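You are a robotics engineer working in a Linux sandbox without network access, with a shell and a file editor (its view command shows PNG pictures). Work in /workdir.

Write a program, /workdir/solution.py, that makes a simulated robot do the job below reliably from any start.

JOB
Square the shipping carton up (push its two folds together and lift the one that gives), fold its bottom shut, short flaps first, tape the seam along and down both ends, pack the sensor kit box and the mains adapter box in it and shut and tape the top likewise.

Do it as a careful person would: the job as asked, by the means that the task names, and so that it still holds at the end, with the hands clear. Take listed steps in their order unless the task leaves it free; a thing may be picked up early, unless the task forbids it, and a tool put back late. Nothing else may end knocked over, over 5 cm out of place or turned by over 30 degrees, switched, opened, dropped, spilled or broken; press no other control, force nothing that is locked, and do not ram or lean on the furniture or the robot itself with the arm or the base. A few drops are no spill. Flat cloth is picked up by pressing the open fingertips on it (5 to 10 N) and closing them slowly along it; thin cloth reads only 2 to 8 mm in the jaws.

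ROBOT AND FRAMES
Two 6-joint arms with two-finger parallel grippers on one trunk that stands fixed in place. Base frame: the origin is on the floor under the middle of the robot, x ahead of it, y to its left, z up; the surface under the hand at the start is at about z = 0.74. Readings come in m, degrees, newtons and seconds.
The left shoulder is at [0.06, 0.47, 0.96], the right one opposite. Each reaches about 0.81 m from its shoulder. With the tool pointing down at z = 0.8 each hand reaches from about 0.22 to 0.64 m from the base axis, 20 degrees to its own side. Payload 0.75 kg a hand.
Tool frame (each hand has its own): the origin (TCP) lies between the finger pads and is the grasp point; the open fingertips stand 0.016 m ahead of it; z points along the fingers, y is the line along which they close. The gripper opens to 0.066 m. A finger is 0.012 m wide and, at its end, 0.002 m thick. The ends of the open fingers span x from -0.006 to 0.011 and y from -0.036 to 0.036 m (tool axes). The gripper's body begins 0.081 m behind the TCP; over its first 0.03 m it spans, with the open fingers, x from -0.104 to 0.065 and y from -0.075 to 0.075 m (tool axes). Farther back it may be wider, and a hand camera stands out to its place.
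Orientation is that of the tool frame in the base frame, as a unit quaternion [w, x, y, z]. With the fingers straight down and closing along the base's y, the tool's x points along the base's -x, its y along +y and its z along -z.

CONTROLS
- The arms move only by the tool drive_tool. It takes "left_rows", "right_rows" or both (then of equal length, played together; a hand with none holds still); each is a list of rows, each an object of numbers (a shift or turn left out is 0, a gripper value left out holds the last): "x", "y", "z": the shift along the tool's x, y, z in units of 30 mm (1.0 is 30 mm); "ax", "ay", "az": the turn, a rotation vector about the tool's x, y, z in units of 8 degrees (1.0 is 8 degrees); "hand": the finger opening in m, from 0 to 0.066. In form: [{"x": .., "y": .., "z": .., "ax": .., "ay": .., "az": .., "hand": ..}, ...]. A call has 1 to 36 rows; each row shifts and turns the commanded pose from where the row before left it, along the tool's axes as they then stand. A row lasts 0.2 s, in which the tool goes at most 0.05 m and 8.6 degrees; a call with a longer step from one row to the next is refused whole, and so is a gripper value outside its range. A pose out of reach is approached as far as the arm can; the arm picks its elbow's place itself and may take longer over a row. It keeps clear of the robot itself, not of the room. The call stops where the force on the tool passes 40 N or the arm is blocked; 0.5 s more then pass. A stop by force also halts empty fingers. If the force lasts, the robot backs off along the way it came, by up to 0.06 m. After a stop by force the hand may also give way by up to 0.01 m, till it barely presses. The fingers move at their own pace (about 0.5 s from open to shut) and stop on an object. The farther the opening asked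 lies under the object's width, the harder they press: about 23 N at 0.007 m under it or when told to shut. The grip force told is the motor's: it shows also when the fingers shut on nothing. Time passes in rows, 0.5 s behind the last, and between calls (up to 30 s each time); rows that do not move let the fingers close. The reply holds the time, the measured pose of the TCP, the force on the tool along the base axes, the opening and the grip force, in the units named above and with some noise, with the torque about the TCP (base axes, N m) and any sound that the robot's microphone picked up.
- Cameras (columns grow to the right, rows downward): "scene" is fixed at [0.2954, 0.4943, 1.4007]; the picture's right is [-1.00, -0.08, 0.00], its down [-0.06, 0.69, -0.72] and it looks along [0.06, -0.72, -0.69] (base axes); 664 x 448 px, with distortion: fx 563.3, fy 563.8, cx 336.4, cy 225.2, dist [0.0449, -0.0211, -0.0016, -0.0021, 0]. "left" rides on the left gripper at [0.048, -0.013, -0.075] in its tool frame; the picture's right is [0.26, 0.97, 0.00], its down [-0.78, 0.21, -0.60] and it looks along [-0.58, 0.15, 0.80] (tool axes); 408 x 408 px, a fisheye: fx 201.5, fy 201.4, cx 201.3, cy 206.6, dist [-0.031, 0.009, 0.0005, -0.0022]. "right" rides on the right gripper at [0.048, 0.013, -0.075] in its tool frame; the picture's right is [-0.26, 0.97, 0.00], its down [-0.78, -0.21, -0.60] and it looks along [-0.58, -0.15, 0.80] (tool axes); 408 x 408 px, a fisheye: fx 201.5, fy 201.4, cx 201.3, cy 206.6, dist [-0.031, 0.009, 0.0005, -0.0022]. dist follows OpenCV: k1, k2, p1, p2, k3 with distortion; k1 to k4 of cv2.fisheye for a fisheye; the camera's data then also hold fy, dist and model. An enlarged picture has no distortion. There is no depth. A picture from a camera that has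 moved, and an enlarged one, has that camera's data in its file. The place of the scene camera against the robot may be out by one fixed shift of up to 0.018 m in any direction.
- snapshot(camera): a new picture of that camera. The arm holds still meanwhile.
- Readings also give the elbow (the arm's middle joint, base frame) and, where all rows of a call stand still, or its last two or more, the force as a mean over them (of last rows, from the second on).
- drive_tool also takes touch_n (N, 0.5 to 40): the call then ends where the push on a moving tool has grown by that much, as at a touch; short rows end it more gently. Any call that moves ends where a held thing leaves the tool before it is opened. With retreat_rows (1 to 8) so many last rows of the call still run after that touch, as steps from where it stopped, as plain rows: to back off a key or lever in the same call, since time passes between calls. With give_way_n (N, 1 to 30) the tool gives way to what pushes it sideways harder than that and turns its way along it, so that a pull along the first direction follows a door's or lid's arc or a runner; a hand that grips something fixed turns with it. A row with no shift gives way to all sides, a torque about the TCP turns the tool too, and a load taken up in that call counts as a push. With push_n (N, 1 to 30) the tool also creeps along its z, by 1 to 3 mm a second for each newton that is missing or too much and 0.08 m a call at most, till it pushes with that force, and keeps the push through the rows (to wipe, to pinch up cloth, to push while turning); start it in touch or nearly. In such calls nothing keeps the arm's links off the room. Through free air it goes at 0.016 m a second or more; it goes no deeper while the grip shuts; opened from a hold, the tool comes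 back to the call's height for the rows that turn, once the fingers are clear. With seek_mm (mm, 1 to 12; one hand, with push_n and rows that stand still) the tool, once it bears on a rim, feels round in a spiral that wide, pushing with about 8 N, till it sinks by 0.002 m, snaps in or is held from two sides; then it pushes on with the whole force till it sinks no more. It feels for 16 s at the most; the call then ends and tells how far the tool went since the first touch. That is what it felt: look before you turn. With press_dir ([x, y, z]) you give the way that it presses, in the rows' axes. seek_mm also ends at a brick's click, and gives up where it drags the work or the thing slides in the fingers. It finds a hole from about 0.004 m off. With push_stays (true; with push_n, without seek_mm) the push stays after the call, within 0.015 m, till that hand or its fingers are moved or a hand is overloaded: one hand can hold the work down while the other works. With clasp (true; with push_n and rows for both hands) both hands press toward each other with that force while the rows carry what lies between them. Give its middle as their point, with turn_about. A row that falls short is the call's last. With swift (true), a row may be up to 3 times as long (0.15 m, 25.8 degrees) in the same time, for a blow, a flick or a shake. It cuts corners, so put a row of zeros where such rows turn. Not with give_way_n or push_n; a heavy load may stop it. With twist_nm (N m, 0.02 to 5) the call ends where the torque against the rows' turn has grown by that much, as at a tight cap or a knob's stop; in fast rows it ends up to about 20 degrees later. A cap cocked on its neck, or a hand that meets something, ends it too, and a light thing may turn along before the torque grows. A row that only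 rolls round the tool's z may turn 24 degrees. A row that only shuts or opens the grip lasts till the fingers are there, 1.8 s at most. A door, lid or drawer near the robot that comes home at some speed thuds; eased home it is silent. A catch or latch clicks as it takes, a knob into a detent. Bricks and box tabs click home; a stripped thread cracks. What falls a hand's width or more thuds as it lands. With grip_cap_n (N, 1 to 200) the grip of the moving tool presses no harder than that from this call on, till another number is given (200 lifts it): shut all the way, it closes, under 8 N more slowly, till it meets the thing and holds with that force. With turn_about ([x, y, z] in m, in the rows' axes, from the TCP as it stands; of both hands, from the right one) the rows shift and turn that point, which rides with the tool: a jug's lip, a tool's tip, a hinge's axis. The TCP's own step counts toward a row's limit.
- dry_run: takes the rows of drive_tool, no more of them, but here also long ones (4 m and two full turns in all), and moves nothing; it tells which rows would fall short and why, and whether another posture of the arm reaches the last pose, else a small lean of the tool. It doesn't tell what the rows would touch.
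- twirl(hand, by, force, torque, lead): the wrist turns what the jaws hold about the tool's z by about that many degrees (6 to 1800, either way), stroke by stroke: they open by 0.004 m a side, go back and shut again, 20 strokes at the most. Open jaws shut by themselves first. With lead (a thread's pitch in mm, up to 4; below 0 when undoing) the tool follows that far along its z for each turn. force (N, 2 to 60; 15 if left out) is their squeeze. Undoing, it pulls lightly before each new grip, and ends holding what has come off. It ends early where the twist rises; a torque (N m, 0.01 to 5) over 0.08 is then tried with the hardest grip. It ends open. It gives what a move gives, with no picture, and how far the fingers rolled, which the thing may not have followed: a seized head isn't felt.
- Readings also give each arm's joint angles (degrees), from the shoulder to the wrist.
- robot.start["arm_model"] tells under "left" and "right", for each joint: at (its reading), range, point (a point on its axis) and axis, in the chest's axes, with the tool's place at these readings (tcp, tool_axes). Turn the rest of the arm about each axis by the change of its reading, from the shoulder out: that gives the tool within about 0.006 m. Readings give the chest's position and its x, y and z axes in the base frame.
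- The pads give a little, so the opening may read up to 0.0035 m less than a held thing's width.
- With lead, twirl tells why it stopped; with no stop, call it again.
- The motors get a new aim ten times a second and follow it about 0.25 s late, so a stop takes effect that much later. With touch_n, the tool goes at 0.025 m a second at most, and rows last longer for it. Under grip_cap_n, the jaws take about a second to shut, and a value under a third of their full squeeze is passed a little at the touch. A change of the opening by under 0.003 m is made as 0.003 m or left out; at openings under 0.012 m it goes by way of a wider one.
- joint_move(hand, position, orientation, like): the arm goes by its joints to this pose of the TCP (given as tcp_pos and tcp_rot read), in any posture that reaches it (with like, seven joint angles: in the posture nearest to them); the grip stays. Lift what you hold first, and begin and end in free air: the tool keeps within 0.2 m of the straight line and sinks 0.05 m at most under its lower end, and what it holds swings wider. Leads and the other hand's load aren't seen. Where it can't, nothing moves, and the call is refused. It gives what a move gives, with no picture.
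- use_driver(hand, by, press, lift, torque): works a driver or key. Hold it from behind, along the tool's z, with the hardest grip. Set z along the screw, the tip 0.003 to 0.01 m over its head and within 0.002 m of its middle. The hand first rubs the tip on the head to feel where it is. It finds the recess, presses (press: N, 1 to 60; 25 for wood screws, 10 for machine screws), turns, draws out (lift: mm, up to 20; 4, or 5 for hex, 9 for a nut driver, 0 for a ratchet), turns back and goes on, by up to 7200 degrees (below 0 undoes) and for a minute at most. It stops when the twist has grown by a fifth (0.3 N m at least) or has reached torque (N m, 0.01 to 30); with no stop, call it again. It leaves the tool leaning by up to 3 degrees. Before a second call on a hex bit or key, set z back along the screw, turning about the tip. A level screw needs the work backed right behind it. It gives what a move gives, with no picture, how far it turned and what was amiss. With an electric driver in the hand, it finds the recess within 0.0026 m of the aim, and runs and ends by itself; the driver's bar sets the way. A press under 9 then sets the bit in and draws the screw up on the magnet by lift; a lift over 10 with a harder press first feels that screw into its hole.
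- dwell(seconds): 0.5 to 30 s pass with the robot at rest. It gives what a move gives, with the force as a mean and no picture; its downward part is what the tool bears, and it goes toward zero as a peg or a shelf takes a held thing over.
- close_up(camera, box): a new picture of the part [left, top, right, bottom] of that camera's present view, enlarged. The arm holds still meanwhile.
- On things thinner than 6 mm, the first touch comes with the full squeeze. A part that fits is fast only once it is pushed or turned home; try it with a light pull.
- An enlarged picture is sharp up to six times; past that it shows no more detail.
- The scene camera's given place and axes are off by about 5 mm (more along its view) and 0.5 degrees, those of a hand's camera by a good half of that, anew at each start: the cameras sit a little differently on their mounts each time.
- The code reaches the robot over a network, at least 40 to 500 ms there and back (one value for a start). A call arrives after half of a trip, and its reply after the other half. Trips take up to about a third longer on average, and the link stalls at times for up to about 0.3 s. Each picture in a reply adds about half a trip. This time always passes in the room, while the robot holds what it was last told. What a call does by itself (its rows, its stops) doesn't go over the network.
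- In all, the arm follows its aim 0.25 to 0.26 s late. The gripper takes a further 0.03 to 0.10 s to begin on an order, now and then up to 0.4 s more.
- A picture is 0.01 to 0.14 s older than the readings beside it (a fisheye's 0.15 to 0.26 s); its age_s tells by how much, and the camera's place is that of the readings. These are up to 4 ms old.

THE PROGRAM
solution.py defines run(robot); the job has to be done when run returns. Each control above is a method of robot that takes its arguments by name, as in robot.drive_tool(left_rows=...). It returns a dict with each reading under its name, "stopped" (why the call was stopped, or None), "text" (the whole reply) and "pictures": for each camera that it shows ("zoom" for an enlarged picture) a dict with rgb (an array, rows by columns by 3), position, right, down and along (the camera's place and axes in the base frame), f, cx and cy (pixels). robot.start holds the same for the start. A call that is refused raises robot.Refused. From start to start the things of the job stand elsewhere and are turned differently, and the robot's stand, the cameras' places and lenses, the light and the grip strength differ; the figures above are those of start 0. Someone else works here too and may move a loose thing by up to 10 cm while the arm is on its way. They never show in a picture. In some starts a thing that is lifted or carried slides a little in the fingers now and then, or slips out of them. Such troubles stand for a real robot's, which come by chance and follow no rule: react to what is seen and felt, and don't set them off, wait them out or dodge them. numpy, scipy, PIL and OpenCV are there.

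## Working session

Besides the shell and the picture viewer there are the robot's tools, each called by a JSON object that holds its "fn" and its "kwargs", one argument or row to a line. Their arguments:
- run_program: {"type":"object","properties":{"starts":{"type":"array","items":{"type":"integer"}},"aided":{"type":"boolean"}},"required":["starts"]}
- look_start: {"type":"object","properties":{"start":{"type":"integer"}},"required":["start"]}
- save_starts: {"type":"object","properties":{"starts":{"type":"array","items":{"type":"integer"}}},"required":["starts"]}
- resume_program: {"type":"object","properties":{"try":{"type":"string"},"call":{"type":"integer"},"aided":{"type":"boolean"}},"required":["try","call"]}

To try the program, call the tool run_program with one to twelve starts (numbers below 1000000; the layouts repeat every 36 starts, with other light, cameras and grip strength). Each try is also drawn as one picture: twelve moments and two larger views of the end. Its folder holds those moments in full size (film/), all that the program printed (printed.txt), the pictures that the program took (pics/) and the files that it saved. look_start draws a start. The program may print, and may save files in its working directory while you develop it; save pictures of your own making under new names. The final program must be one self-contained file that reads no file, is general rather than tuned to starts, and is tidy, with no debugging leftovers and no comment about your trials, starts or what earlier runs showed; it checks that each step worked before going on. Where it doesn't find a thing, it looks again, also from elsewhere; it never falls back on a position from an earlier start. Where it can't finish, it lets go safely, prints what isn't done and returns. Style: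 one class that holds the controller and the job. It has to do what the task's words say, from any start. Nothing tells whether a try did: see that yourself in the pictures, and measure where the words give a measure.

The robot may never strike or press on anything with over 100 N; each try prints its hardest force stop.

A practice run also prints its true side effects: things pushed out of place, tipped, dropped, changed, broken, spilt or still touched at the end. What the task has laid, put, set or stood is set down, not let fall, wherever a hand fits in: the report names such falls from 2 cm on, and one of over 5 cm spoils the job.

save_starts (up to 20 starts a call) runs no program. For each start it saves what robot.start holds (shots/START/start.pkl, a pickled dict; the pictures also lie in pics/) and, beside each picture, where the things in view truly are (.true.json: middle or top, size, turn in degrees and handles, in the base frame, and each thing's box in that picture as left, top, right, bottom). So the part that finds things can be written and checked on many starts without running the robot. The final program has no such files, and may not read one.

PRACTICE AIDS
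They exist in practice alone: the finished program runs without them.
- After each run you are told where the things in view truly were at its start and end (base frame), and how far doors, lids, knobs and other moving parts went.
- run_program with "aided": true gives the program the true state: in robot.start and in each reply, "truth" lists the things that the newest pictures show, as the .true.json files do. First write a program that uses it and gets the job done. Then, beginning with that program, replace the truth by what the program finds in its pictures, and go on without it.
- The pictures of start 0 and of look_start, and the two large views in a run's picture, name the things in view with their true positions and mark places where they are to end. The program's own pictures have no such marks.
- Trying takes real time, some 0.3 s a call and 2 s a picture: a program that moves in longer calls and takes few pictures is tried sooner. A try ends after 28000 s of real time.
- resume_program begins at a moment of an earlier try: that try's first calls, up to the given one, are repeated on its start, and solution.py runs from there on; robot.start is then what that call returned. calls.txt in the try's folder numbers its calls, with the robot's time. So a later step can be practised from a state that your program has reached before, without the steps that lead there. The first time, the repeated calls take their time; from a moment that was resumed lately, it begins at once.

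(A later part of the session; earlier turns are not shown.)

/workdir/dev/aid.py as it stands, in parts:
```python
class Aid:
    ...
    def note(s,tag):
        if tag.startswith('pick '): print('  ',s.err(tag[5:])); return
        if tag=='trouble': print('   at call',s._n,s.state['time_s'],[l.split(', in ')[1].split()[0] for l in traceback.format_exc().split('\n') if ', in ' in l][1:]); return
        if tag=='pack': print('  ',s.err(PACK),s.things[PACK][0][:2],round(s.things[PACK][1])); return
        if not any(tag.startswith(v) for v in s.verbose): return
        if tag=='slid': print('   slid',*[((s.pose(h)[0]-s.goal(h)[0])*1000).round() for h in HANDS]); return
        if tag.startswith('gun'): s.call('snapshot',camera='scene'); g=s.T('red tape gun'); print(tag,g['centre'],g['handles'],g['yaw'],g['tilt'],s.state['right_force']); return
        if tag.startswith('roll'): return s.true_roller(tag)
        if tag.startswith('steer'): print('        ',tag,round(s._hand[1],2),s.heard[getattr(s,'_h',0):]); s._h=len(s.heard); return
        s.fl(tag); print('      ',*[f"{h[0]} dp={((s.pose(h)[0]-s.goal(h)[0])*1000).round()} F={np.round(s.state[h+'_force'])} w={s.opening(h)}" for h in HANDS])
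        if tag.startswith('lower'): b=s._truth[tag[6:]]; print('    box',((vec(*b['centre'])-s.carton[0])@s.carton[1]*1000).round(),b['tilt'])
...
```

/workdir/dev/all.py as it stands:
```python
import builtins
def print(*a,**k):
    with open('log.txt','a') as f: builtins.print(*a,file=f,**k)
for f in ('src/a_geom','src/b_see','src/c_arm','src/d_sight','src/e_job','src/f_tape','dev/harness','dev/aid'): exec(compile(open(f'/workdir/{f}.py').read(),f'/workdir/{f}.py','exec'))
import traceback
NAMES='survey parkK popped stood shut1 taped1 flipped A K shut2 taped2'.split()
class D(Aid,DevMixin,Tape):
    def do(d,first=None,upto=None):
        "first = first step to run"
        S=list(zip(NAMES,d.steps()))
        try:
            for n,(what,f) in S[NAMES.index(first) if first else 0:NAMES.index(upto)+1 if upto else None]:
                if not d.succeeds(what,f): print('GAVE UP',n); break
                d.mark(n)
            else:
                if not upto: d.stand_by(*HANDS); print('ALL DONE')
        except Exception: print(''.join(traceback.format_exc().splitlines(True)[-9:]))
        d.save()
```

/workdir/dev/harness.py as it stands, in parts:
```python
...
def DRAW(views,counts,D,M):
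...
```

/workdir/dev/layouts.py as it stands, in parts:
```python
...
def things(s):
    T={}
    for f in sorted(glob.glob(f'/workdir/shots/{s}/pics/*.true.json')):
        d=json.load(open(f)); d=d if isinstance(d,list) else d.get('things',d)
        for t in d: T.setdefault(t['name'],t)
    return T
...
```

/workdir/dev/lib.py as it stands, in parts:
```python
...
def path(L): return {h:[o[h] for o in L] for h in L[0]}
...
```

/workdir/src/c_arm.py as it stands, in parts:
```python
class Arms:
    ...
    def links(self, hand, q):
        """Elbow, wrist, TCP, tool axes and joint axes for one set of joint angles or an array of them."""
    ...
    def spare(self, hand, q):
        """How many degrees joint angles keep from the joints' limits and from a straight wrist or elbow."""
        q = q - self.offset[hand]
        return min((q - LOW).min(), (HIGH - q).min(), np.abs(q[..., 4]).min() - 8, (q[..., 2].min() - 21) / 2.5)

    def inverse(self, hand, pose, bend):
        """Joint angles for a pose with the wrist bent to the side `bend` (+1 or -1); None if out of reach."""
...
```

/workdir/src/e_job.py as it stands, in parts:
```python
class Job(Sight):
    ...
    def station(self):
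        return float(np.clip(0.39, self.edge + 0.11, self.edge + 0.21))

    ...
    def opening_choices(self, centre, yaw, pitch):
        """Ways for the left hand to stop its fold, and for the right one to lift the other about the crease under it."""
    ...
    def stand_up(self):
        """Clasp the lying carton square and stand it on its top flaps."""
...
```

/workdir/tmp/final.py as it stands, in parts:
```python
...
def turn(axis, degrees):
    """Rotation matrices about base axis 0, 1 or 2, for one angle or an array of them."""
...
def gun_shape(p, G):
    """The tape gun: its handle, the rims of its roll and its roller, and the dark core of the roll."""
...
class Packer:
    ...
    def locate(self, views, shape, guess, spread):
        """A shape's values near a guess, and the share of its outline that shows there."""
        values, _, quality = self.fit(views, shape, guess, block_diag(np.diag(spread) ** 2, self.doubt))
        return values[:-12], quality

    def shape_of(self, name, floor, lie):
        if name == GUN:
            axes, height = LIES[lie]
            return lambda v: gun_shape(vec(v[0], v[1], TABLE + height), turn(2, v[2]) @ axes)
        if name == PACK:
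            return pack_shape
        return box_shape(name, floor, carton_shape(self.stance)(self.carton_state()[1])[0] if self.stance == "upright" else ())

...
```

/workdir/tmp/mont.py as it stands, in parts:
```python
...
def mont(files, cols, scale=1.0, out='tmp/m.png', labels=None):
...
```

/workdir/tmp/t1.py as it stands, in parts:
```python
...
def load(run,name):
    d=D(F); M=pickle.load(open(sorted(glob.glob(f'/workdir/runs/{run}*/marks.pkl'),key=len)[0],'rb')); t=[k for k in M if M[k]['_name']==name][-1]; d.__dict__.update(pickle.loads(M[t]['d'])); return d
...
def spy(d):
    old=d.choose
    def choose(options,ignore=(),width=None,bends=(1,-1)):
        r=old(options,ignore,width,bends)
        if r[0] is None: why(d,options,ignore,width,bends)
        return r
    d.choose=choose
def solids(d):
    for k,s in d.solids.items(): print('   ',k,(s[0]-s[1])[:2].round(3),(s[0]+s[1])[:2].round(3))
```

```bash
cd /workdir; grep -n -E "steer|MARK (carried|mid|laid|taped)|!!|Could|tape \[" runs/111_start0/log.txt | cut -c1-170 | head -70
```

```text
29:== MARK carried call 203 t=383.8 real=589
32:         steer 0 0 0.77 
34:         steer -135 -3 1 > 2 | 0.75 
35:         steer -119 2 -4 > 0 | 0.77  rip
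36:         steer -116 1 13 > -0 | 0.75  rip
37:         steer -116 -2 36 > 1 | 0.78  rip
38:         steer -115 -3 54 > 3 | 0.76 
39:         steer -118 -1 71 > 3 | 0.79 
40:         steer -96 3 71 > 1 | 0.79 
41:         steer -85 4 65 > -1 | 0.77  rip
42:         steer -47 3 66 > -3 | 0.73  rip, rip
43:         steer -7 0 67 > -3 | 0.73  rip, rip
44:== MARK mid call 252 t=461.0 real=737
45:         steer 22 0 66 > -3 | 0.73  rip
46:         steer 51 1 66 > -4 | 0.75  rip, rip
47:         steer 80 2 66 > -5 | 0.76  rip
48:         steer 97 0 65 > -5 | 0.73  rip
49:         steer 113 -1 65 > -5 | 0.74  rip
50:         steer 132 6 45 > -8 | 0.72 
51:         steer 129 -0 27 > -8 | 0.71  rip
52:         steer 129 -3 18 > -7 | 0.7 
53:         steer 129 3 4 > -9 | 0.72  rip
54:         steer 129 1 -6 > -10 | 0.71 
55:== MARK laid call 272 t=482.3 real=787
56:  !![274] heard: snap
59:   tape [1 1 1 1 1 1 1 1 1 1] [1 1 1 1]
60:== MARK taped1 call 293 t=536.0 real=916
86:== MARK carried call 468 t=868.4 real=1479
89:         steer 0 0 0.8 
91:         steer -135 -0 3 > 0 | 0.75 
92:  !![499] heard: rip, snap, rip
93:         steer -125 4 -11 > -2 | 0.78  rip, snap, rip
94:  !![501] heard: snap, rip
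95:         steer -125 2 11 > -4 | 0.78  snap, rip
96:         steer -125 2 33 > -5 | 0.77  rip
97:         steer -124 -3 51 > -3 | 0.78 
98:         steer -114 -1 70 > -2 | 0.76 
99:         steer -94 1 69 > -3 | 0.76 
100:         steer -85 3 65 > -5 | 0.75  rip
101:         steer -48 4 66 > -7 | 0.74  rip, rip
102:         steer -6 -0 66 > -7 | 0.72  rip, rip
103:== MARK mid call 519 t=947.3 real=1683
104:         steer 24 2 65 > -8 | 0.7  rip rip
105:         steer 53 1 64 > -9 | 0.7  rip
106:         steer 82 -0 65 > -9 | 0.73  rip
107:         steer 98 -1 64 > -8 | 0.73  rip
108:         steer 126 7 47 > -12 | 0.74 
109:         steer 119 -1 27 > -12 | 0.69  rip
110:         steer 121 -0 17 > -11 | 0.72 
111:         steer 120 -0 7 > -11 | 0.72  rip
112:  !![536] heard: snap, rip
113:         steer 120 -0 -8 > -11 | 0.7  snap, rip
114:== MARK laid call 537 t=968.2 real=1763
115:  !![540] heard: snap
118:Could not tape its top: the tape was cut short.
123:== MARK carried call 578 t=1048.7 real=1934
126:         steer 0 0 0.77 
128:         steer -136 0 1 > -0 | 0.75 
129:  !![606] heard: rip, snap, rip
130:         steer -123 4 -13 > -2 | 0.77  rip, snap, rip
131:  !![608] heard: snap, rip
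132:         steer -123 2 9 > -4 | 0.78  snap, rip
133:         steer -123 1 31 > -4 | 0.76  rip, rip
134:         steer -123 -0 48 > -4 | 0.77 
135:         steer -115 -4 70 > -2 | 0.78 
136:         steer -95 1 68 > -2 | 0.77 
137:         steer -84 3 65 > -4 | 0.75  rip
138:         steer -49 5 65 > -7 | 0.74  rip, rip
139:         steer -12 -2 66 > -6 | 0.76  rip
140:== MARK mid call 626 t=1129.4 real=2129
```

View /workdir/runs/111_start0/film.png

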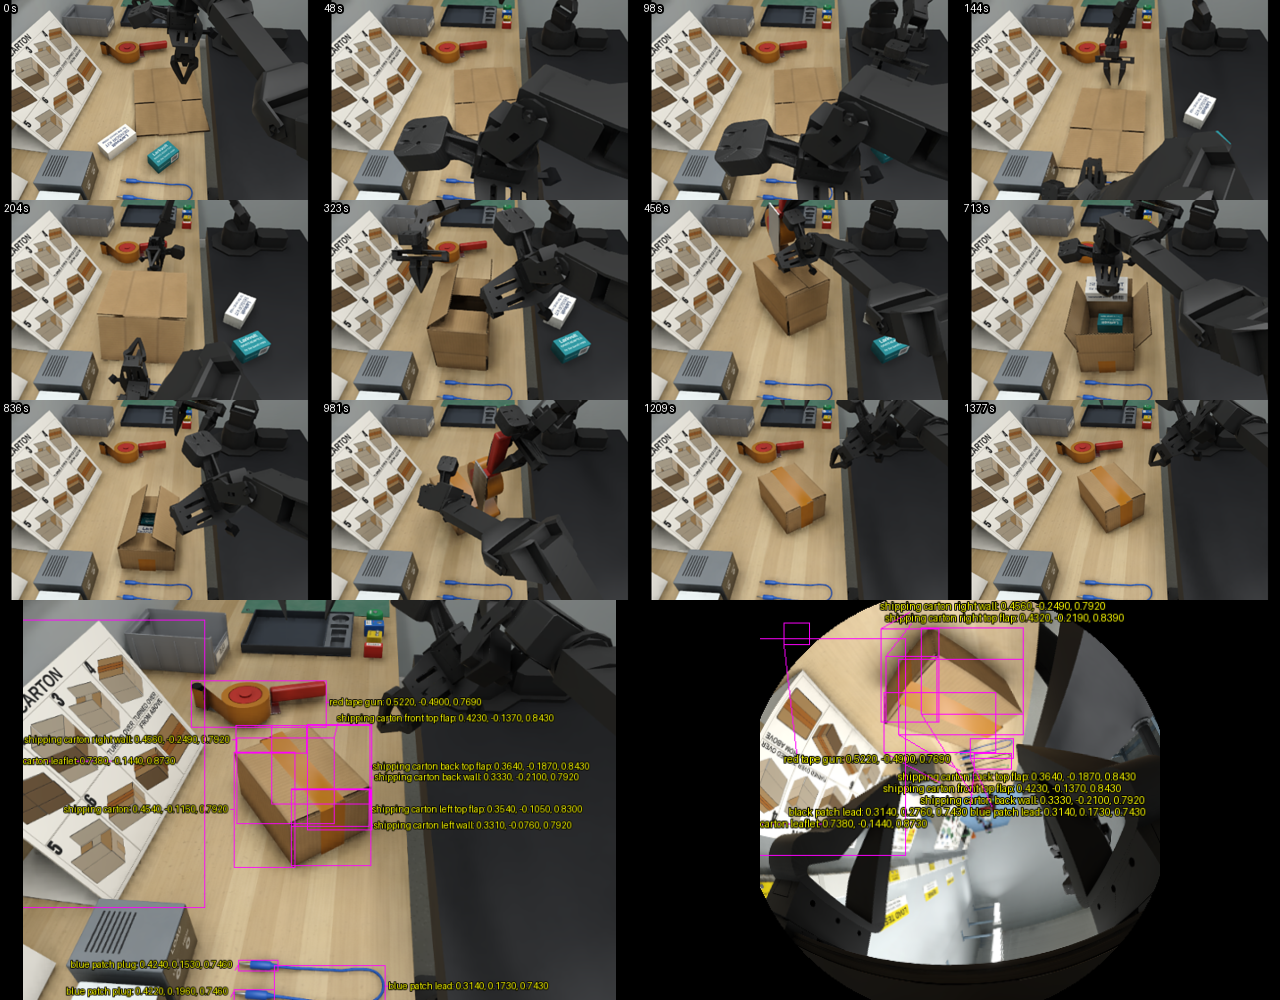

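```bash
cd /workdir; cat > tmp/t9.py <<'E'
import sys,re,glob
for d in sorted(glob.glob(f'runs/{sys.argv[1]}*')):
    L=open(d+'/log.txt').read().split('\n'); cur=None; out=[]; top=False
    for l in L:
        if 'MARK flipped' in l: top=True
        if 'steer 0 0' in l: cur=[('T' if top else 'B')]; out.append(cur); continue
        m=re.match(r'\s+steer (-?\d+) (-?\d+) (-?\d+) > (-?\d+) \| ([\d.]+)(.*)',l)
        if m and cur is not None:
            a,s,u=map(int,m.groups()[:3])
            if abs(a)>105 or len(sys.argv)>2: cur.append(f"{a},{s},{u}"+'r'*m[6].count('rip')+'S'*m[6].count('snap'))
            elif cur[-1]!='|': cur.append('|')
    seen=set()
    for c in out:
        if c[0] not in seen or len(sys.argv)>2: print(d[9:].ljust(8),*c[:1],*c[2:]); seen.add(c[0])
E
python tmp/t9.py 111; python tmp/t9.py 111_start3 all
```

```text
start0   B -119,2,-4r -116,1,13r -116,-2,36r -115,-3,54 -118,-1,71 | 113,-1,65r 132,6,45 129,0,27r 129,-3,18 129,3,4r 129,1,-6
start0   T -125,4,-11rrS -125,2,11rS -125,2,33r -124,-3,51 -114,-1,70 | 126,7,47 119,-1,27r 121,0,17 120,0,7r 120,0,-8rS
start1   B -120,2,0 -121,0,13r -121,-1,36r -121,-3,52r -116,1,67 | 125,8,47 116,-1,31r 121,1,18 120,0,6r 120,-1,-4
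start1   T -120,1,-2 -124,0,12rS -123,3,33r -123,-2,49r -117,-1,70r | 123,2,47 115,-1,31r 116,-1,20 121,-1,9r 120,-1,-4rS
start11  B -110,2,-2 -109,0,18r -109,-2,40r -109,-2,55 -119,-2,71 | 111,-1,67r 115,0,66 138,6,45 131,2,29r 132,0,17 132,1,6r 131,1,-8
start11  T -120,2,-1rrS -122,0,12rS -122,0,34rr -122,-2,51 -116,0,70 | 126,7,47 117,-1,31r 119,-3,19 118,0,11r 119,-1,1rS
start15  B -110,-1,3r -110,-2,23r -109,2,44r | -115,0,70 | 106,0,68 119,3,67 144,3,39 130,4,21r 133,4,7r 132,-1,-2 132,-1,-14
start2   B -115,0,-4 -112,-1,18r -112,0,41r -112,0,53 -115,-2,70 | 112,2,66 130,6,42 126,4,32r 126,-1,17 123,-1,7r 123,-1,-3
start2   T -123,0,0 -124,0,13rS -123,1,35rr -123,-2,51 -118,0,72 | 123,7,48 115,-1,33r 116,0,19 117,-1,11r 116,-2,-1rS
start3   B -128,9,-9 -131,20,14 -129,19,34 -130,27,-8 -130,29,8 -130,29,33 -130,39,-11 -131,37,9 -130,35,30 -131,29,50 -141,27,67 -122,28,72 -116,31,68r | 110,41,71 |
start4   B -119,2,1 -113,1,18r -113,0,39r -113,-4,54 -122,1,68 | 113,1,64r 114,1,64 134,6,45 128,6,34r 130,1,15 132,3,7r 131,2,-7
start5   B -123,1,-3r -118,1,12 -118,-1,34r -119,-2,51r -117,2,68 | 108,0,68r 110,1,66 137,5,41 124,6,29r 123,0,16 124,1,8r 124,0,-4
start7   B -120,-1,-2r -122,-1,11 -122,1,34r -123,-2,48r -118,-2,70 | 115,5,58r 118,1,26r 120,1,16 121,1,4r 120,0,-4
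start7   T -120,1,-8rS -122,1,11rS -121,2,31r -121,-1,46r -115,0,69 | 114,1,63 133,1,39 120,0,25r 121,2,14r 121,3,3 123,0,-9rS
start8   B -120,-5,-8r -116,-4,14r -116,-1,37r -115,-3,53 -116,0,70 | 113,-2,67r 116,-1,66 136,5,45 129,4,27r 130,1,17 130,2,6r 130,0,-4
start8   T -125,1,-12rrS -125,3,8rS -125,2,31r -126,1,47r -117,-5,70 | 128,5,47 120,1,26r 122,-2,17 123,-1,6r 123,1,-3rS
start3   B -128,9,-9 -131,20,14 -129,19,34 -130,27,-8 -130,29,8 -130,29,33 -130,39,-11 -131,37,9 -130,35,30 -131,29,50 -141,27,67 -122,28,72 -116,31,68r -79,34,72rr -39,34,81rr -9,34,82rr 25,35,82r 56,35,82r 81,35,84r 110,41,71 81,33,77r 75,33,74r
start3   B -97,1,9 -110,67,40 -112,36,49 -114,35,4 -114,33,19 -113,34,46 -114,35,5 -115,29,20 -113,31,46 -114,20,62 -125,-3,74 -100,1,74 -108,7,60r -106,12,55r
start3   B -108,42,5 -111,31,24 -112,27,42 -112,32,1 -112,25,16 -114,35,45 -113,32,-3 -113,27,16 -112,30,41 -112,19,55 -125,-19,64 -105,0,68 -113,9,53 -114,11,52r
```

```bash
cd /workdir; grep -v steer runs/111_start3/log.txt | sed -n '/MARK shut1/,$p' | cut -c1-170 | head -24; echo; sed -n '/MARK parkK/,$p' runs/111_start10/log.txt | cut -c1-210; echo;  sed -n '/MARK parkK/,$p' runs/111_start16/log.txt | cut -c1-210; echo; sed -n '/MARK flipped/,$p' runs/111_start4/log.txt | cut -c1-170; grep -A3 -h "MARK flipped" runs/111_start{0,1,2,5,7,8,11,15}/log.txt | grep true
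```

```text
== MARK shut1 call 189 t=341.6 real=541
   station [  0.39   -0.155 127.   ] 8
[205] inv true 382 -152 129 3 93 93 48 49 | guess 9 -3 -2 | fit 3 2 1 0 -4 1 -1 -3 [0.62]
== MARK carried call 205 t=369.4 real=584
   recheck tape gun [ 0.3695 -0.5413 16.5629] 0.42
   tape g err [16.  1.] 1.6
   confirm [4. 1. 1.] 0.68
== MARK mid call 267 t=462.4 real=775
  !![282] heard: snap
Could not tape its bottom: the roller is stuck.
   at call 284 498.7 ['tape', 'lay_strip', 'tape_wall', 'follow_seam']
   recheck tape gun [ 0.3769 -0.5393 17.7288] 0.81
[298] inv true 380 -147 129 3 93 93 90 90 | guess 5 -4 0 | fit 2 -2 2 -3 -4 1 -0 -0 [0.62 0.5 ]
   station [  0.39   -0.155 127.   ] 8
[313] inv true 380 -154 127 2 93 93 90 90 | guess 11 -1 -0 | fit 7 -3 1 -2 -4 1 -0 -0 [0.68 0.68]
== MARK carried call 313 t=552.0 real=951
   recheck tape gun [ 0.377  -0.5381 17.4447] 0.8
   tape g err [15.  2.] 1.4
   confirm [ 3.  1. -0.] 0.69
Could not tape its bottom: the roller is stuck.
   at call 370 637.5 ['tape', 'lay_strip', 'follow_seam']
  !![374] heard: snap
   recheck tape gun [ 0.3801 -0.5381 19.0935] 0.39
[385] inv true 373 -148 128 3 93 93 90 90 | guess 13 -10 0 | fit 7 -2 1 -3 -3 1 -0 -0 [0.69 0.69]

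== MARK parkK call 76 t=157.1 real=215
   goal [ 0.37  -0.045  0.747] -90
   recheck flat carton [  0.4783  -0.1047 -83.431 ] 0.62
   flat c err [7. 2.] -0.1 [ 0.4783 -0.1047] -83
   recheck flat carton [  0.3683  -0.0437 -90.4736] 0.64
   flat c err [6. 1.] -0.2 [ 0.3683 -0.0437] -90
== MARK lined call 91 t=190.7 real=260
  !![106] stopped in row 3 (left hand): the force on the tool passed its limit at 40 N (the readings are from after the stop); the commanded pose is now the measured one
Could not square the carton up: stopped in row 3 (left hand): the force on the tool passed its limit at 40 N.
   at call 106 219.4 ['square_up', 'lift_fold', 'go', 'play']
   goal [ 0.37  -0.045  0.747] -97
   recheck flat carton [  0.3708  -0.0398 -87.5839] 0.18
   flat c err [ 54. 196.] -90.0 [0.4198 0.1859] -179
   recheck flat carton [   0.3951    0.0658 -179.6094] 0.06
   flat c err [6. 2.] 0.4 [0.2749 0.0397] -158
   recheck flat carton [   0.3611   -0.0308 -166.102 ] 0.64
   flat c err [8. 2.] 0.4 [ 0.3611 -0.0308] -166
   recheck flat carton [   0.3664   -0.0412 -125.6867] 0.64
   flat c err [8. 2.] 0.0 [ 0.3664 -0.0412] -126
   recheck flat carton [  0.363   -0.0461 -95.641 ] 0.63
   flat c err [7. 3.] 0.4 [ 0.363  -0.0461] -96
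== MARK lined call 164 t=349.0 real=480
Could not square the carton up: the flat carton doesn't open.
   at call 184 389.5 ['square_up', 'lift_fold']
   goal [ 0.37  -0.06   0.747] -97
   recheck flat carton [  0.3518  -0.067  -92.1706] 0.61
   flat c err [7. 6.] 0.4 [ 0.3518 -0.067 ] -92
== MARK lined call 192 t=403.8 real=548
  !![206] stopped in row 3 (left hand): the force on the tool passed its limit at 40 N (the readings are from after the stop); the commanded pose is now the measured one
Could not square the carton up: stopped in row 3 (left hand): the force on the tool passed its limit at 40 N.
   at call 206 429.0 ['square_up', 'lift_fold', 'go', 'play']
GAVE UP popped

== MARK parkK call 77 t=137.6 real=221
   goal [ 0.33  -0.045  0.747] -90
   recheck flat carton [   0.3353   -0.1186 -108.2383] 0.65
   flat c err [-2. -1.] -0.1 [ 0.3353 -0.1186] -108
   recheck flat carton [  0.333   -0.0574 -92.0791] 0.69
   flat c err [-2.  1.] -0.5 [ 0.333  -0.0574] -92
== MARK lined call 91 t=166.0 real=263
[125] lyi true 334 -38 88 20 0 0 0 0 | guess 0 11 -0 | fit -5 -1 -1 -0 -1 0 -1 -1 [0.71]
== MARK popped call 125 t=222.3 real=366
Could not stand it on its top: no hand can reach.
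   at call 125 222.3 ['stand_up', 'clasp', 'approach']
Could not stand it on its top: no hand can reach.
   at call 125 222.3 ['stand_up', 'clasp', 'approach']
Could not stand it on its top: no hand can reach.
   at call 125 222.3 ['stand_up', 'clasp', 'approach']
GAVE UP stood

== MARK flipped call 309 t=609.5 real=1097
[328] upr true 378 -2 93 -3 1 -1 -31 -14 | guess -2 6 -4 | fit 3 5 -0 0 -2 -0 1 -3 [0.68 0.61]
Could not pack the mains adapter box: the long flaps don't stay open.
   at call 328 641.2 ['pack', 'require']
[332] upr true 378 -2 93 -3 1 -1 -31 -14 | guess 3 5 -0 | fit 3 6 0 0 -1 -0 1 -2 [0.67 0.67]
[350] upr true 394 -4 93 -3 1 -0 -40 -14 | guess -14 8 -0 | fit 3 6 0 -0 -2 -1 -1 -3 [0.68 0.68]
Could not pack the mains adapter box: the long flaps don't stay open.
   at call 350 674.2 ['pack', 'require']
[354] upr true 394 -4 93 -3 1 -0 -40 -14 | guess 3 6 0 | fit 2 6 -0 0 -1 -1 1 -1 [0.69 0.69]
[373] upr true 410 -11 95 -3 1 1 -43 -14 | guess -15 13 -2 | fit 2 6 -0 0 -1 -1 1 -3 [0.7 0.7]
Could not pack the mains adapter box: the long flaps don't stay open.
   at call 373 707.4 ['pack', 'require']
[377] upr true 410 -11 95 -3 1 1 -43 -14 | guess 2 6 -0 | fit 4 6 -0 0 -1 -0 0 -1 [0.69 0.69]
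GAVE UP A
[342] upr true 378 6 93 -3 1 -1 -32 -17 | guess -7 -5 -3 | fit -1 -0 -1 0 -2 1 1 -3 [0.71 0.63]
[342] upr true 368 -2 91 -3 1 -1 -28 -23 | guess 4 4 -3 | fit 10 0 1 1 -2 -3 -0 -4 [0.69 0.59]
[358] upr true 374 2 91 -2 -1 -2 -25 -17 | guess -1 -1 -3 | fit -0 2 0 -0 -2 1 1 -4 [0.72 0.64]
[367] upr true 366 3 92 -3 -1 -2 -6 -9 | guess 7 -1 -5 | fit 4 1 -0 0 -2 -2 3 -4 [0.53 0.65]
[364] upr true 374 8 96 -2 1 -2 -29 -13 | guess -5 -3 -5 | fit 3 2 0 -0 -2 -1 1 -4 [0.71 0.62]
[328] upr true 386 5 91 -2 0 -2 -27 -18 | guess -1 -3 -3 | fit -1 2 -0 1 -1 -0 1 -4 [0.7 0.6]
[352] upr true 410 4 90 -2 0 -0 1 0 | guess -20 -4 0 | fit -4 -3 -1 0 -2 -2 -2 -3 [0.68 0.37]
[370] upr true 414 -1 90 -3 0 -2 -28 -26 | guess -8 1 -1 | fit -4 -3 -0 0 -1 0 -0 -3 [0.7 0.6]
[347] upr true 379 5 91 -2 0 -0 -30 -12 | guess -9 -2 -1 | fit 1 -1 -1 0 -0 -2 1 -3 [0.71 0.63]
```

```bash
cd /workdir; sed -n '98,108p' runs/111_start10/calls.txt | cut -c1-250; sed -n '224,245p' runs/111_start3/calls.txt | cut -c1-200; ls runs/111_start3/film runs/111_start10/film; cat tmp/t1.py; cat tmp/mont.py
```

```text
98 206.2 s drive_tool
99 208.7 s drive_tool
100 209.8 s drive_tool
101 211.2 s drive_tool
102 212.5 s drive_tool
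103 213.8 s drive_tool
104 215.1 s drive_tool
105 218.0 s drive_tool
106 219.4 s drive_tool
107 220.9 s drive_tool
108 222.4 s drive_tool
224 408.3 s drive_tool
225 409.2 s drive_tool
226 410.2 s drive_tool
227 411.8 s drive_tool
228 413.4 s drive_tool
229 414.9 s drive_tool
230 415.9 s drive_tool
231 416.8 s drive_tool
232 417.8 s drive_tool
233 419.4 s drive_tool
234 419.4 s snapshot
235 421.1 s drive_tool
236 421.1 s snapshot
237 423.0 s drive_tool
238 423.1 s snapshot
239 425.5 s drive_tool
240 425.5 s snapshot
241 428.6 s drive_tool
242 428.6 s snapshot
243 430.1 s drive_tool
244 430.2 s snapshot
245 432.4 s drive_tool
runs/111_start10/film:
00_0s.png
01_26s.png
02_47s.png
03_80s.png
04_102s.png
05_128s.png
06_151s.png
07_195s.png
08_246s.png
09_314s.png
10_368s.png
11_438s.png

runs/111_start3/film:
00_0s.png
01_45s.png
02_70s.png
03_106s.png
04_134s.png
05_189s.png
06_248s.png
07_347s.png
08_432s.png
09_597s.png
10_705s.png
11_808s.png
import pickle,glob
exec(open('/workdir/dev/all.py').read())
class F: start=pickle.load(open('/workdir/shots/0/start.pkl','rb'))
def load(run,name):
    d=D(F); M=pickle.load(open(sorted(glob.glob(f'/workdir/runs/{run}*/marks.pkl'),key=len)[0],'rb')); t=[k for k in M if M[k]['_name']==name][-1]; d.__dict__.update(pickle.loads(M[t]['d'])); return d
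print=builtins.print
def why(d,options,ignore,width,bends=(1,-1),top=4):
    out=[]
    for k,(h,way,m) in enumerate(options):
        for bend in bends:
            p=d.follow(h,between(way),bend)
            if p is not None:
                g={n:round(1000*d.clearance(h,p,['mate',*[i for i in ignore if i in('table','load')]]+[x for x in d.solids if x!=n],width).min()) for n in ['-']+list(d.solids) if n not in ignore}
                out.append((min(g.values()),h,k,bend,round(d.spare(h,p),1),{n:v for n,v in g.items() if v<6 and (n=='-' or v<g['-'])}))
    print('  reachable',len(out),'of',len(options))
    for o in sorted(out,key=lambda o:-o[0])[:top]: print('   ',o)
def spy(d):
    old=d.choose
    def choose(options,ignore=(),width=None,bends=(1,-1)):
        r=old(options,ignore,width,bends)
        if r[0] is None: why(d,options,ignore,width,bends)
        return r
    d.choose=choose
def solids(d):
    for k,s in d.solids.items(): print('   ',k,(s[0]-s[1])[:2].round(3),(s[0]+s[1])[:2].round(3))
import cv2, numpy as np, sys
def mont(files, cols, scale=1.0, out='tmp/m.png', labels=None):
    ims=[]
    for i,f in enumerate(files):
        im=cv2.imread(f) if isinstance(f,str) else f.copy()
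        im=cv2.resize(im,None,fx=scale,fy=scale,interpolation=cv2.INTER_AREA if scale<1 else cv2.INTER_CUBIC)
        if labels: cv2.putText(im,str(labels[i]),(5,20),0,0.6,(0,255,255),2)
        ims.append(im)
    h=max(i.shape[0] for i in ims); w=max(i.shape[1] for i in ims)
    rows=(len(ims)+cols-1)//cols
    M=np.zeros((rows*h,cols*w,3),np.uint8)
    for k,im in enumerate(ims):
        M[k//cols*h:k//cols*h+im.shape[0],k%cols*w:k%cols*w+im.shape[1]]=im
    cv2.imwrite(out,M)
```

```bash
cd /workdir; ls runs/111_start3/pics | tail -150 | head -60 | tr '\n' ' '; cat > tmp/t.py <<'E'
exec(open('tmp/t1.py').read())
d=load('111_start10','lined')
M=pickle.load(open('runs/111_start10/marks.pkl','rb'))
t=[k for k in M if M[k]['_name']=='lined'][0]; d.__dict__.update(pickle.loads(M[t]['d']))
print(d.edge); solids(d)
c,y=d.things[PACK]
for ch in d.opening_choices(c,y,58):
    h,way,bend,sc=ch; print(h,bend,sc)
    for p in way[:4]: q=d.inverse(h,p,bend); print(q.round(), [a.round(3) for a in d.links(h,q)[:3]], round(d.spare(h,q),1))
print(d.offset)
d=load('111_start16','popped'); print(d.edge,d.place,d.shear,d.station()); solids(d); spy(d)
d.approach=lambda *a,**k:1/0
try: d.stand_up()
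except ZeroDivisionError: pass
d=load('111_start3','mid'); print(d.offset,d.gun_in_hand,d.gun_seen,d.target)
E
python tmp/t.py; python - <<'E'
import sys; sys.path.insert(0,'/workdir/tmp')
from mont import mont
mont(['/workdir/runs/111_start3/film/08_432s.png','/workdir/runs/111_start3/film/09_597s.png'],2,1.0,out='/workdir/tmp/m.png')
E
```

```text
249_right.json 249_right.png 258_right.json 258_right.png 260_left.json 260_left.png 273_right.json 273_right.png 275_right.json 275_right.png 277_right.json 277_right.png 279_right.json 279_right.png 281_right.json 281_right.png 283_right.json 283_right.png 286_right.json 286_right.png 288_right.json 288_right.png 290_right.json 290_right.png 292_right.json 292_right.png 294_right.json 294_right.png 296_right.json 296_right.png 298_right.json 298_right.png 300_right.json 300_right.png 302_right.json 302_right.png 305_right.json 305_right.png 310_right.json 310_right.png 312_right.json 312_right.png 314_right.json 314_right.png 316_right.json 316_right.png 318_right.json 318_right.png 320_right.json 320_right.png 323_right.json 323_right.png 337_right.json 337_right.png 339_left.json 339_left.png 341_right.json 341_right.png 355_left.json 355_left.png 0.2549999999999999
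    deck [-0.43 -0.8 ] [0.17 0.8 ]
    flat carton [ 0.188 -0.169] [0.548 0.081]
    tape gun [ 0.481 -0.405] [ 0.653 -0.278]
    handle [ 0.344 -0.398] [ 0.484 -0.368]
    clutter 10 [ 0.28  -0.815] [ 0.71 -0.74]
    clutter 21 [ 0.375 -0.765] [ 0.805 -0.685]
    clutter 37 [ 0.285 -0.71 ] [ 0.715 -0.605]
    clutter 59 [ 0.725 -0.63 ] [ 1.155 -0.495]
    clutter 195 [ 0.715 -0.255] [1.145 0.185]
    clutter 218 [0.59 0.26] [1.02 0.3 ]
    clutter 240 [0.575 0.275] [1.005 0.41 ]
    clutter 254 [0.595 0.385] [1.025 0.48 ]
    clutter 291 [0.615 0.455] [1.045 0.665]
    back [ 0.755 -0.8  ] [1.055 0.8  ]
    mains adapter box [0.059 0.06 ] [0.141 0.11 ]
    sensor kit box [ 0.045 -0.072] [ 0.155 -0.018]
left 1 10.414410862879484
[ 27.  27. 121.  84.  42. -45.] [array([0.23 , 0.385, 1.199]), array([0.371, 0.314, 0.944]), array([0.37 , 0.165, 0.811])] 34.7
[ 27.  38. 119.  93.  42. -58.] [array([0.266, 0.367, 1.161]), array([0.371, 0.314, 0.885]), array([0.37 , 0.165, 0.752])] 30.0
[ 30.  39. 117.  95.  40. -56.] [array([0.262, 0.352, 1.157]), array([0.371, 0.289, 0.885]), array([0.37 , 0.14 , 0.752])] 29.1
[ 23.  36. 122.  91.  43. -59.] [array([0.265, 0.382, 1.169]), array([0.371, 0.337, 0.892]), array([0.37 , 0.188, 0.759])] 32.0
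right 1 11.663010694713126
[  21.   18.  126.   55.   37. -114.] [array([ 0.201, -0.415,  1.226]), array([ 0.366, -0.352,  0.983]), array([ 0.367, -0.246,  0.814])] 29.7
[  21.   28.  125.   67.   32. -129.] [array([ 0.24 , -0.4  ,  1.197]), array([ 0.366, -0.352,  0.929]), array([ 0.367, -0.246,  0.759])] 25.2
[  21.   28.  125.   67.   32. -129.] [array([ 0.24 , -0.4  ,  1.197]), array([ 0.366, -0.352,  0.929]), array([ 0.367, -0.246,  0.759])] 25.2
[  22.   23.  125.   61.   34. -121.] [array([ 0.222, -0.406,  1.211]), array([ 0.366, -0.349,  0.954]), array([ 0.367, -0.243,  0.785])] 26.9
{'left': array([-0.6362, -0.3696, -0.1388,  1.0213, -0.5955, -0.3658]), 'right': array([-0.3219,  0.0187, -0.4716,  1.1792, -0.9   ,  4.1586])}
0.16999999999999993 [ 0.3293 -0.0399 87.775 ] 20.072253553140257 0.3799999999999999
    deck [-0.43 -0.8 ] [0.17 0.8 ]
    tape gun [ 0.385 -0.447] [ 0.557 -0.32 ]
    handle [ 0.247 -0.434] [ 0.387 -0.404]
    clutter 9 [ 0.255 -0.815] [ 0.685 -0.745]
    clutter 24 [ 0.175 -0.77 ] [ 0.605 -0.67 ]
    clutter 49 [ 0.61  -0.695] [ 1.04  -0.545]
    clutter 170 [ 0.625 -0.275] [1.055 0.06 ]
    clutter 206 [0.525 0.21 ] [0.955 0.24 ]
    clutter 223 [0.465 0.215] [0.895 0.325]
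    clutter 235 [0.485 0.3  ] [0.915 0.385]
    clutter 247 [0.505 0.36 ] [0.935 0.445]
    clutter 291 [0.515 0.42 ] [0.945 0.665]
    back [ 0.67 -0.8 ] [0.97 0.8 ]
    sensor kit box [0.045 0.058] [0.155 0.112]
    mains adapter box [ 0.059 -0.07 ] [ 0.141 -0.02 ]
    carton [ 0.196 -0.165] [0.463 0.085]
  reachable 1 of 1
    (-6, 'left', 0, -1, np.float64(17.6), {'clutter 223': -6})
  reachable 1 of 1
    (-20, 'left', 0, -1, np.float64(18.3), {'clutter 223': -20})
  reachable 1 of 1
    (-6, 'left', 0, -1, np.float64(16.9), {'clutter 223': -6})
  reachable 1 of 1
    (-20, 'left', 0, -1, np.float64(17.9), {'clutter 223': -20})
  reachable 1 of 1
    (-6, 'left', 0, -1, np.float64(17.0), {'clutter 223': -6})
  reachable 1 of 1
    (-20, 'left', 0, -1, np.float64(17.3), {'clutter 223': -20})
{'left': array([-0.1098, -0.4965,  0.121 ,  0.4411, -0.9498,  2.5685]), 'right': array([-0.3516, -0.2479, -0.8501,  0.2835, -0.5085,  0.5925])} (array([-0.0129, -0.0002, -0.0321]), array([[ 0.6772, -0.0205,  0.7355],
       [-0.0042, -0.9997, -0.024 ],
       [ 0.7358,  0.0132, -0.6771]])) (array([-0.0171,  0.0016, -0.0265]), array([[ 0.8152, -0.2145,  0.5381],
       [-0.1475, -0.9752, -0.1653],
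       [ 0.5602,  0.0554, -0.8265]])) {'left': array([ 48.2383,  40.2321,  65.2225,  44.1008,  51.3819, -71.5496]), 'right': array([ 52.3883,  -0.0017,  87.8997, -25.5758,  53.9606,  16.4903])}<string>:5: DeprecationWarning: Pickle, copy, and deepcopy support will be removed from itertools in Python 3.14.
/workdir/tmp/t.py:4: DeprecationWarning: Pickle, copy, and deepcopy support will be removed from itertools in Python 3.14.
  t=[k for k in M if M[k]['_name']=='lined'][0]; d.__dict__.update(pickle.loads(M[t]['d']))
```

View /workdir/tmp/m.png

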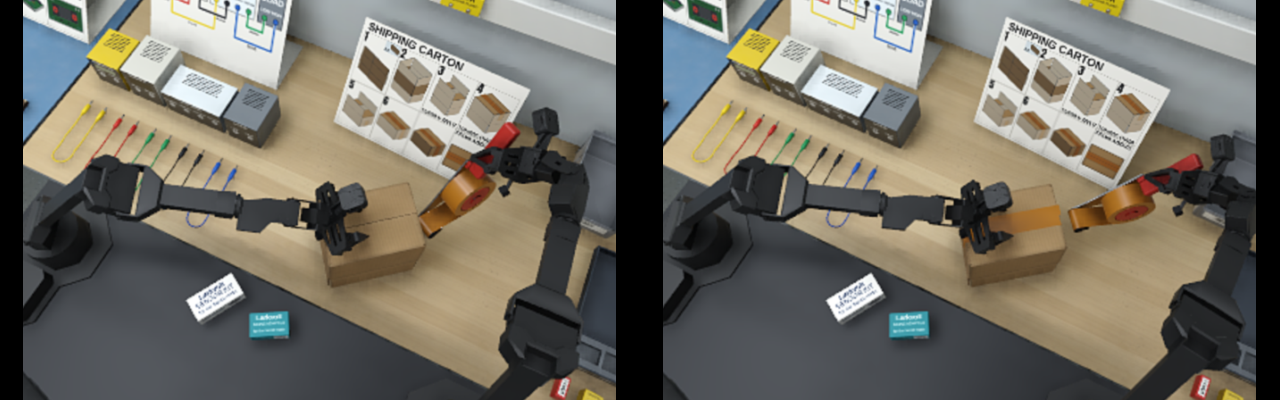

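```bash
cd /workdir; cat > tmp/t.py <<'E'
exec(open('tmp/t1.py').read())
sys.path.insert(0,'tmp'); from mont import mont
V=pickle.load(open('runs/111_start3/views.pkl','rb'))
ns=[v['n'] for v in V if v['hand']=='right' and 205<v['n']<285]; print(ns)
sel=[v for v in V if v['hand']=='right' and v['n'] in (ns[1],ns[2],ns[3],ns[5],ns[9],ns[14],ns[16],ns[19])]
mont([np.ascontiguousarray(v['colour'][:,:,::-1]) for v in sel],4,0.9,labels=[v['n'] for v in sel])
E
python -W ignore tmp/t.py; grep steer runs/111_start3/log.txt | head -26 | tr -s ' ' | tr '\n' ';'
```

```text
[212, 220, 234, 236, 238, 240, 242, 244, 246, 248, 250, 252, 254, 256, 258, 260, 262, 264, 269, 271, 273, 275, 277, 279, 281]
 steer 0 0 0.67 ; steer -140 -2 1 > 1 | 0.67 ; steer -128 9 -9 > -4 | 0.69 ; steer -131 20 14 > -16 | 0.68 ; steer -129 19 34 > -20 | 0.69 ; steer -130 27 -8 > -20 | 0.75 ; steer -130 29 8 > -20 | 0.72 ; steer -130 29 33 > -20 | 0.72 ; steer -130 39 -11 > -20 | 0.72 ; steer -131 37 9 > -20 | 0.7 ; steer -130 35 30 > -20 | 0.73 ; steer -131 29 50 > -20 | 0.68 ; steer -141 27 67 > -20 | 0.55 ; steer -122 28 72 > -20 | 0.48 ; steer -116 31 68 > -20 | 0.3 rip; steer -79 34 72 > -20 | 0.24 rip, rip; steer -39 34 81 > -20 | 0.4 rip, rip; steer -9 34 82 > -20 | 0.38 rip rip; steer 25 35 82 > -20 | 0.55 rip; steer 56 35 82 > -20 | 0.39 rip; steer 81 35 84 > -20 | 0.55 rip; steer 110 41 71 > -20 | 0.32 ; steer 81 33 77 > -20 | 0.32 rip; steer 75 33 74 > -20 | 0.3 rip; steer 0 0 0.68 snap; steer -139 -3 3 > 2 | 0.69 ;
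```

View /workdir/tmp/m.png

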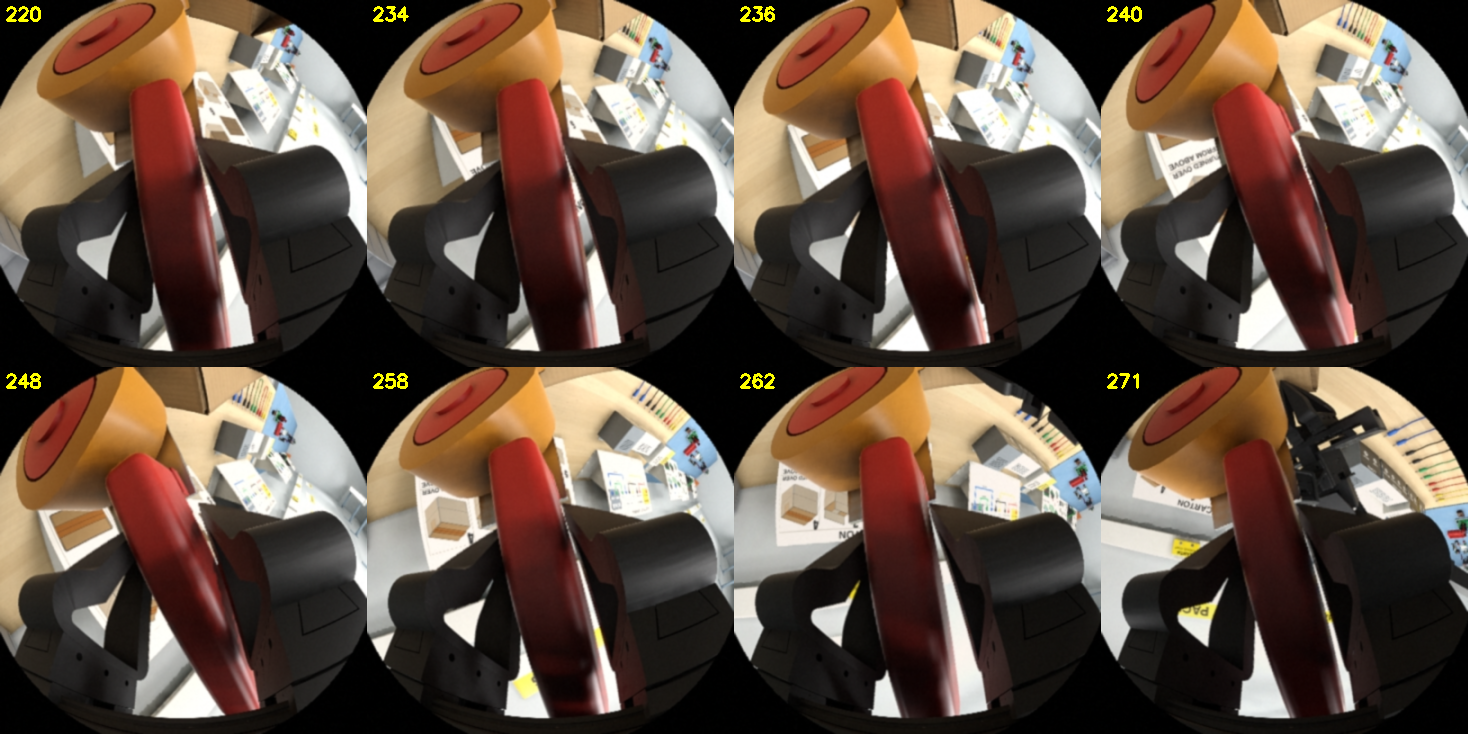

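```bash
cd /workdir; cat > tmp/t.py <<'E'
exec(open('tmp/t1.py').read())
del DRAW
import re
for f in sorted(glob.glob('runs/111_start*/marks.pkl')):
    M=pickle.load(open(f,'rb')); V=pickle.load(open(f.replace('marks','views'),'rb')); L=open(f.replace('marks.pkl','log.txt')).read()
    calls=[int(x) for x in re.findall(r'MARK carried call (\d+)',L)]
    ts=sorted(M); car=[t for t in ts if M[t]['_name']=='carried']
    for t,n in list(zip(car,calls))[:2]:
        d=D(F); d.__dict__.update(pickle.loads(M[t]['d']))
        vs=[v for v in V if v['n']>n and v['hand']=='right']; v=dict(vs[0],colour=vs[0]['colour'].astype('f4')+12)
        c,y=d.things[GUN]
        a,q=d.locate([v],d.shape_of(GUN,TABLE,'face up'),(*c[:2],y),(0.008,0.008,4))
        b,q2=d.locate([v],lambda v:gun_shape(vec(v[0],v[1],v[3]),turn(2,v[2])),(*c[:2],y,c[2]),(0.012,0.012,4,0.008))
        e,q3=d.locate([v],lambda v:gun_shape(vec(v[0],v[1],v[3]),turn(2,v[2])@turn(1,v[4])@turn(0,v[5])),(*b,0,0),(0.012,0.012,4,0.008,2,2))
        nx=[u for u in ts if u>t and M[u]['_name']=='mid']
        g=''
        if nx:
            o,ax=pickle.loads(M[nx[0]]['d'])['gun_in_hand']; g=(-ax.T@o-GRASP)*1000; g=g.round()
        tr=v['truth'].get('red tape gun'); tr=vec(*tr['handles'][0])
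        print(f[9:17],'flat',((a[:2]-tr[:2])*1000).round(),round(q,2),'| z',((b[[0,1,3]]-tr)*1000).round(),round(q2,2),'| tilt',((e[[0,1,3]]-tr)*1000).round(),e[4:].round(1),round(q3,2),'| grasp',g, tr[:2].round(2))
E
python -W ignore tmp/t.py
```

```text
start0/m flat [-0.  0.] 0.84 | z [-1.  0. -1.] 0.84 | tilt [-0.  1. -1.] [-0.5  0.1] 0.85 | grasp [-2. -0. -1.] [ 0.42 -0.54]
start0/m flat [-1.  1.] 0.86 | z [-1.  1. -1.] 0.86 | tilt [-0.  1. -1.] [-0.5 -0.1] 0.86 | grasp [-3. -1.  1.] [ 0.42 -0.53]
start1/m flat [15. -1.] 0.83 | z [15. -1. -0.] 0.83 | tilt [16. -0. -0.] [-0.9  0.7] 0.85 | grasp [-1. -0. -1.] [ 0.39 -0.5 ]
start1/m flat [15. -2.] 0.83 | z [15. -2.  0.] 0.83 | tilt [16. -1. -0.] [-1.   0.4] 0.86 | grasp [-4. -0. -2.] [ 0.4 -0.5]
start11/ flat [-9. -6.] 0.85 | z [-9. -6. -1.] 0.86 | tilt [-8. -6. -1.] [-0.5  0.3] 0.86 | grasp [-1.  0. -1.] [ 0.36 -0.46]
start11/ flat [-9. -6.] 0.83 | z [-9. -6. -1.] 0.84 | tilt [-8. -6. -1.] [-0.4  0.5] 0.84 | grasp [-1. -0.  0.] [ 0.36 -0.46]
start15/ flat [ 0. -1.] 0.85 | z [-0. -1. -0.] 0.85 | tilt [ 1. -1. -1.] [-0.8 -0.4] 0.86 | grasp [-1.  0.  1.] [ 0.36 -0.52]
start2/m flat [5. 0.] 0.81 | z [ 5.  0. -0.] 0.81 | tilt [ 7.  1. -1.] [-1.3  0.1] 0.85 | grasp [-3. -0. -3.] [ 0.35 -0.5 ]
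start2/m flat [ 5. -0.] 0.8 | z [ 5. -0. -0.] 0.8 | tilt [ 8.  0. -0.] [-1.2  0.3] 0.82 | grasp [-3. -0. -4.] [ 0.35 -0.5 ]
start3/m flat [11. -0.] 0.42 | z [11. -0.  5.] 0.43 | tilt [19.  3.  6.] [-1.9  0.4] 0.83 | grasp [-6. -0. -9.] [ 0.36 -0.54]
start3/m flat [15.  2.] 0.8 | z [15.  2.  4.] 0.77 | tilt [19.  4.  5.] [-2.1  0.2] 0.82 | grasp  [ 0.36 -0.54]
start4/m flat [10.  5.] 0.79 | z [10.  5.  1.] 0.78 | tilt [12.  6. -0.] [-1.3  0.4] 0.82 | grasp [-1. -0. -4.] [ 0.42 -0.54]
start5/m flat [13. -0.] 0.82 | z [13. -1.  1.] 0.82 | tilt [15. -1. -0.] [-1.3  0. ] 0.86 | grasp [-2. -0. -2.] [ 0.43 -0.46]
start7/m flat [ 2. -0.] 0.83 | z [ 2. -0.  1.] 0.83 | tilt [4. 1. 1.] [-1.1  0.4] 0.86 | grasp [-1. -0. -2.] [ 0.45 -0.51]
start7/m flat [2. 0.] 0.83 | z [2. 0. 1.] 0.82 | tilt [3. 1. 0.] [-1.  0.] 0.85 | grasp [-0. -0. -2.] [ 0.46 -0.52]
start8/m flat [-2. -2.] 0.8 | z [-3. -3. -4.] 0.82 | tilt [-2. -2. -4.] [-0.2  0.9] 0.84 | grasp [-1. -0. -0.] [ 0.36 -0.47]
start8/m flat [-1. -1.] 0.8 | z [-2. -2. -4.] 0.81 | tilt [-2. -1. -4.] [-0.1  1.2] 0.83 | grasp [-1. -0. -1.] [ 0.36 -0.47]
```

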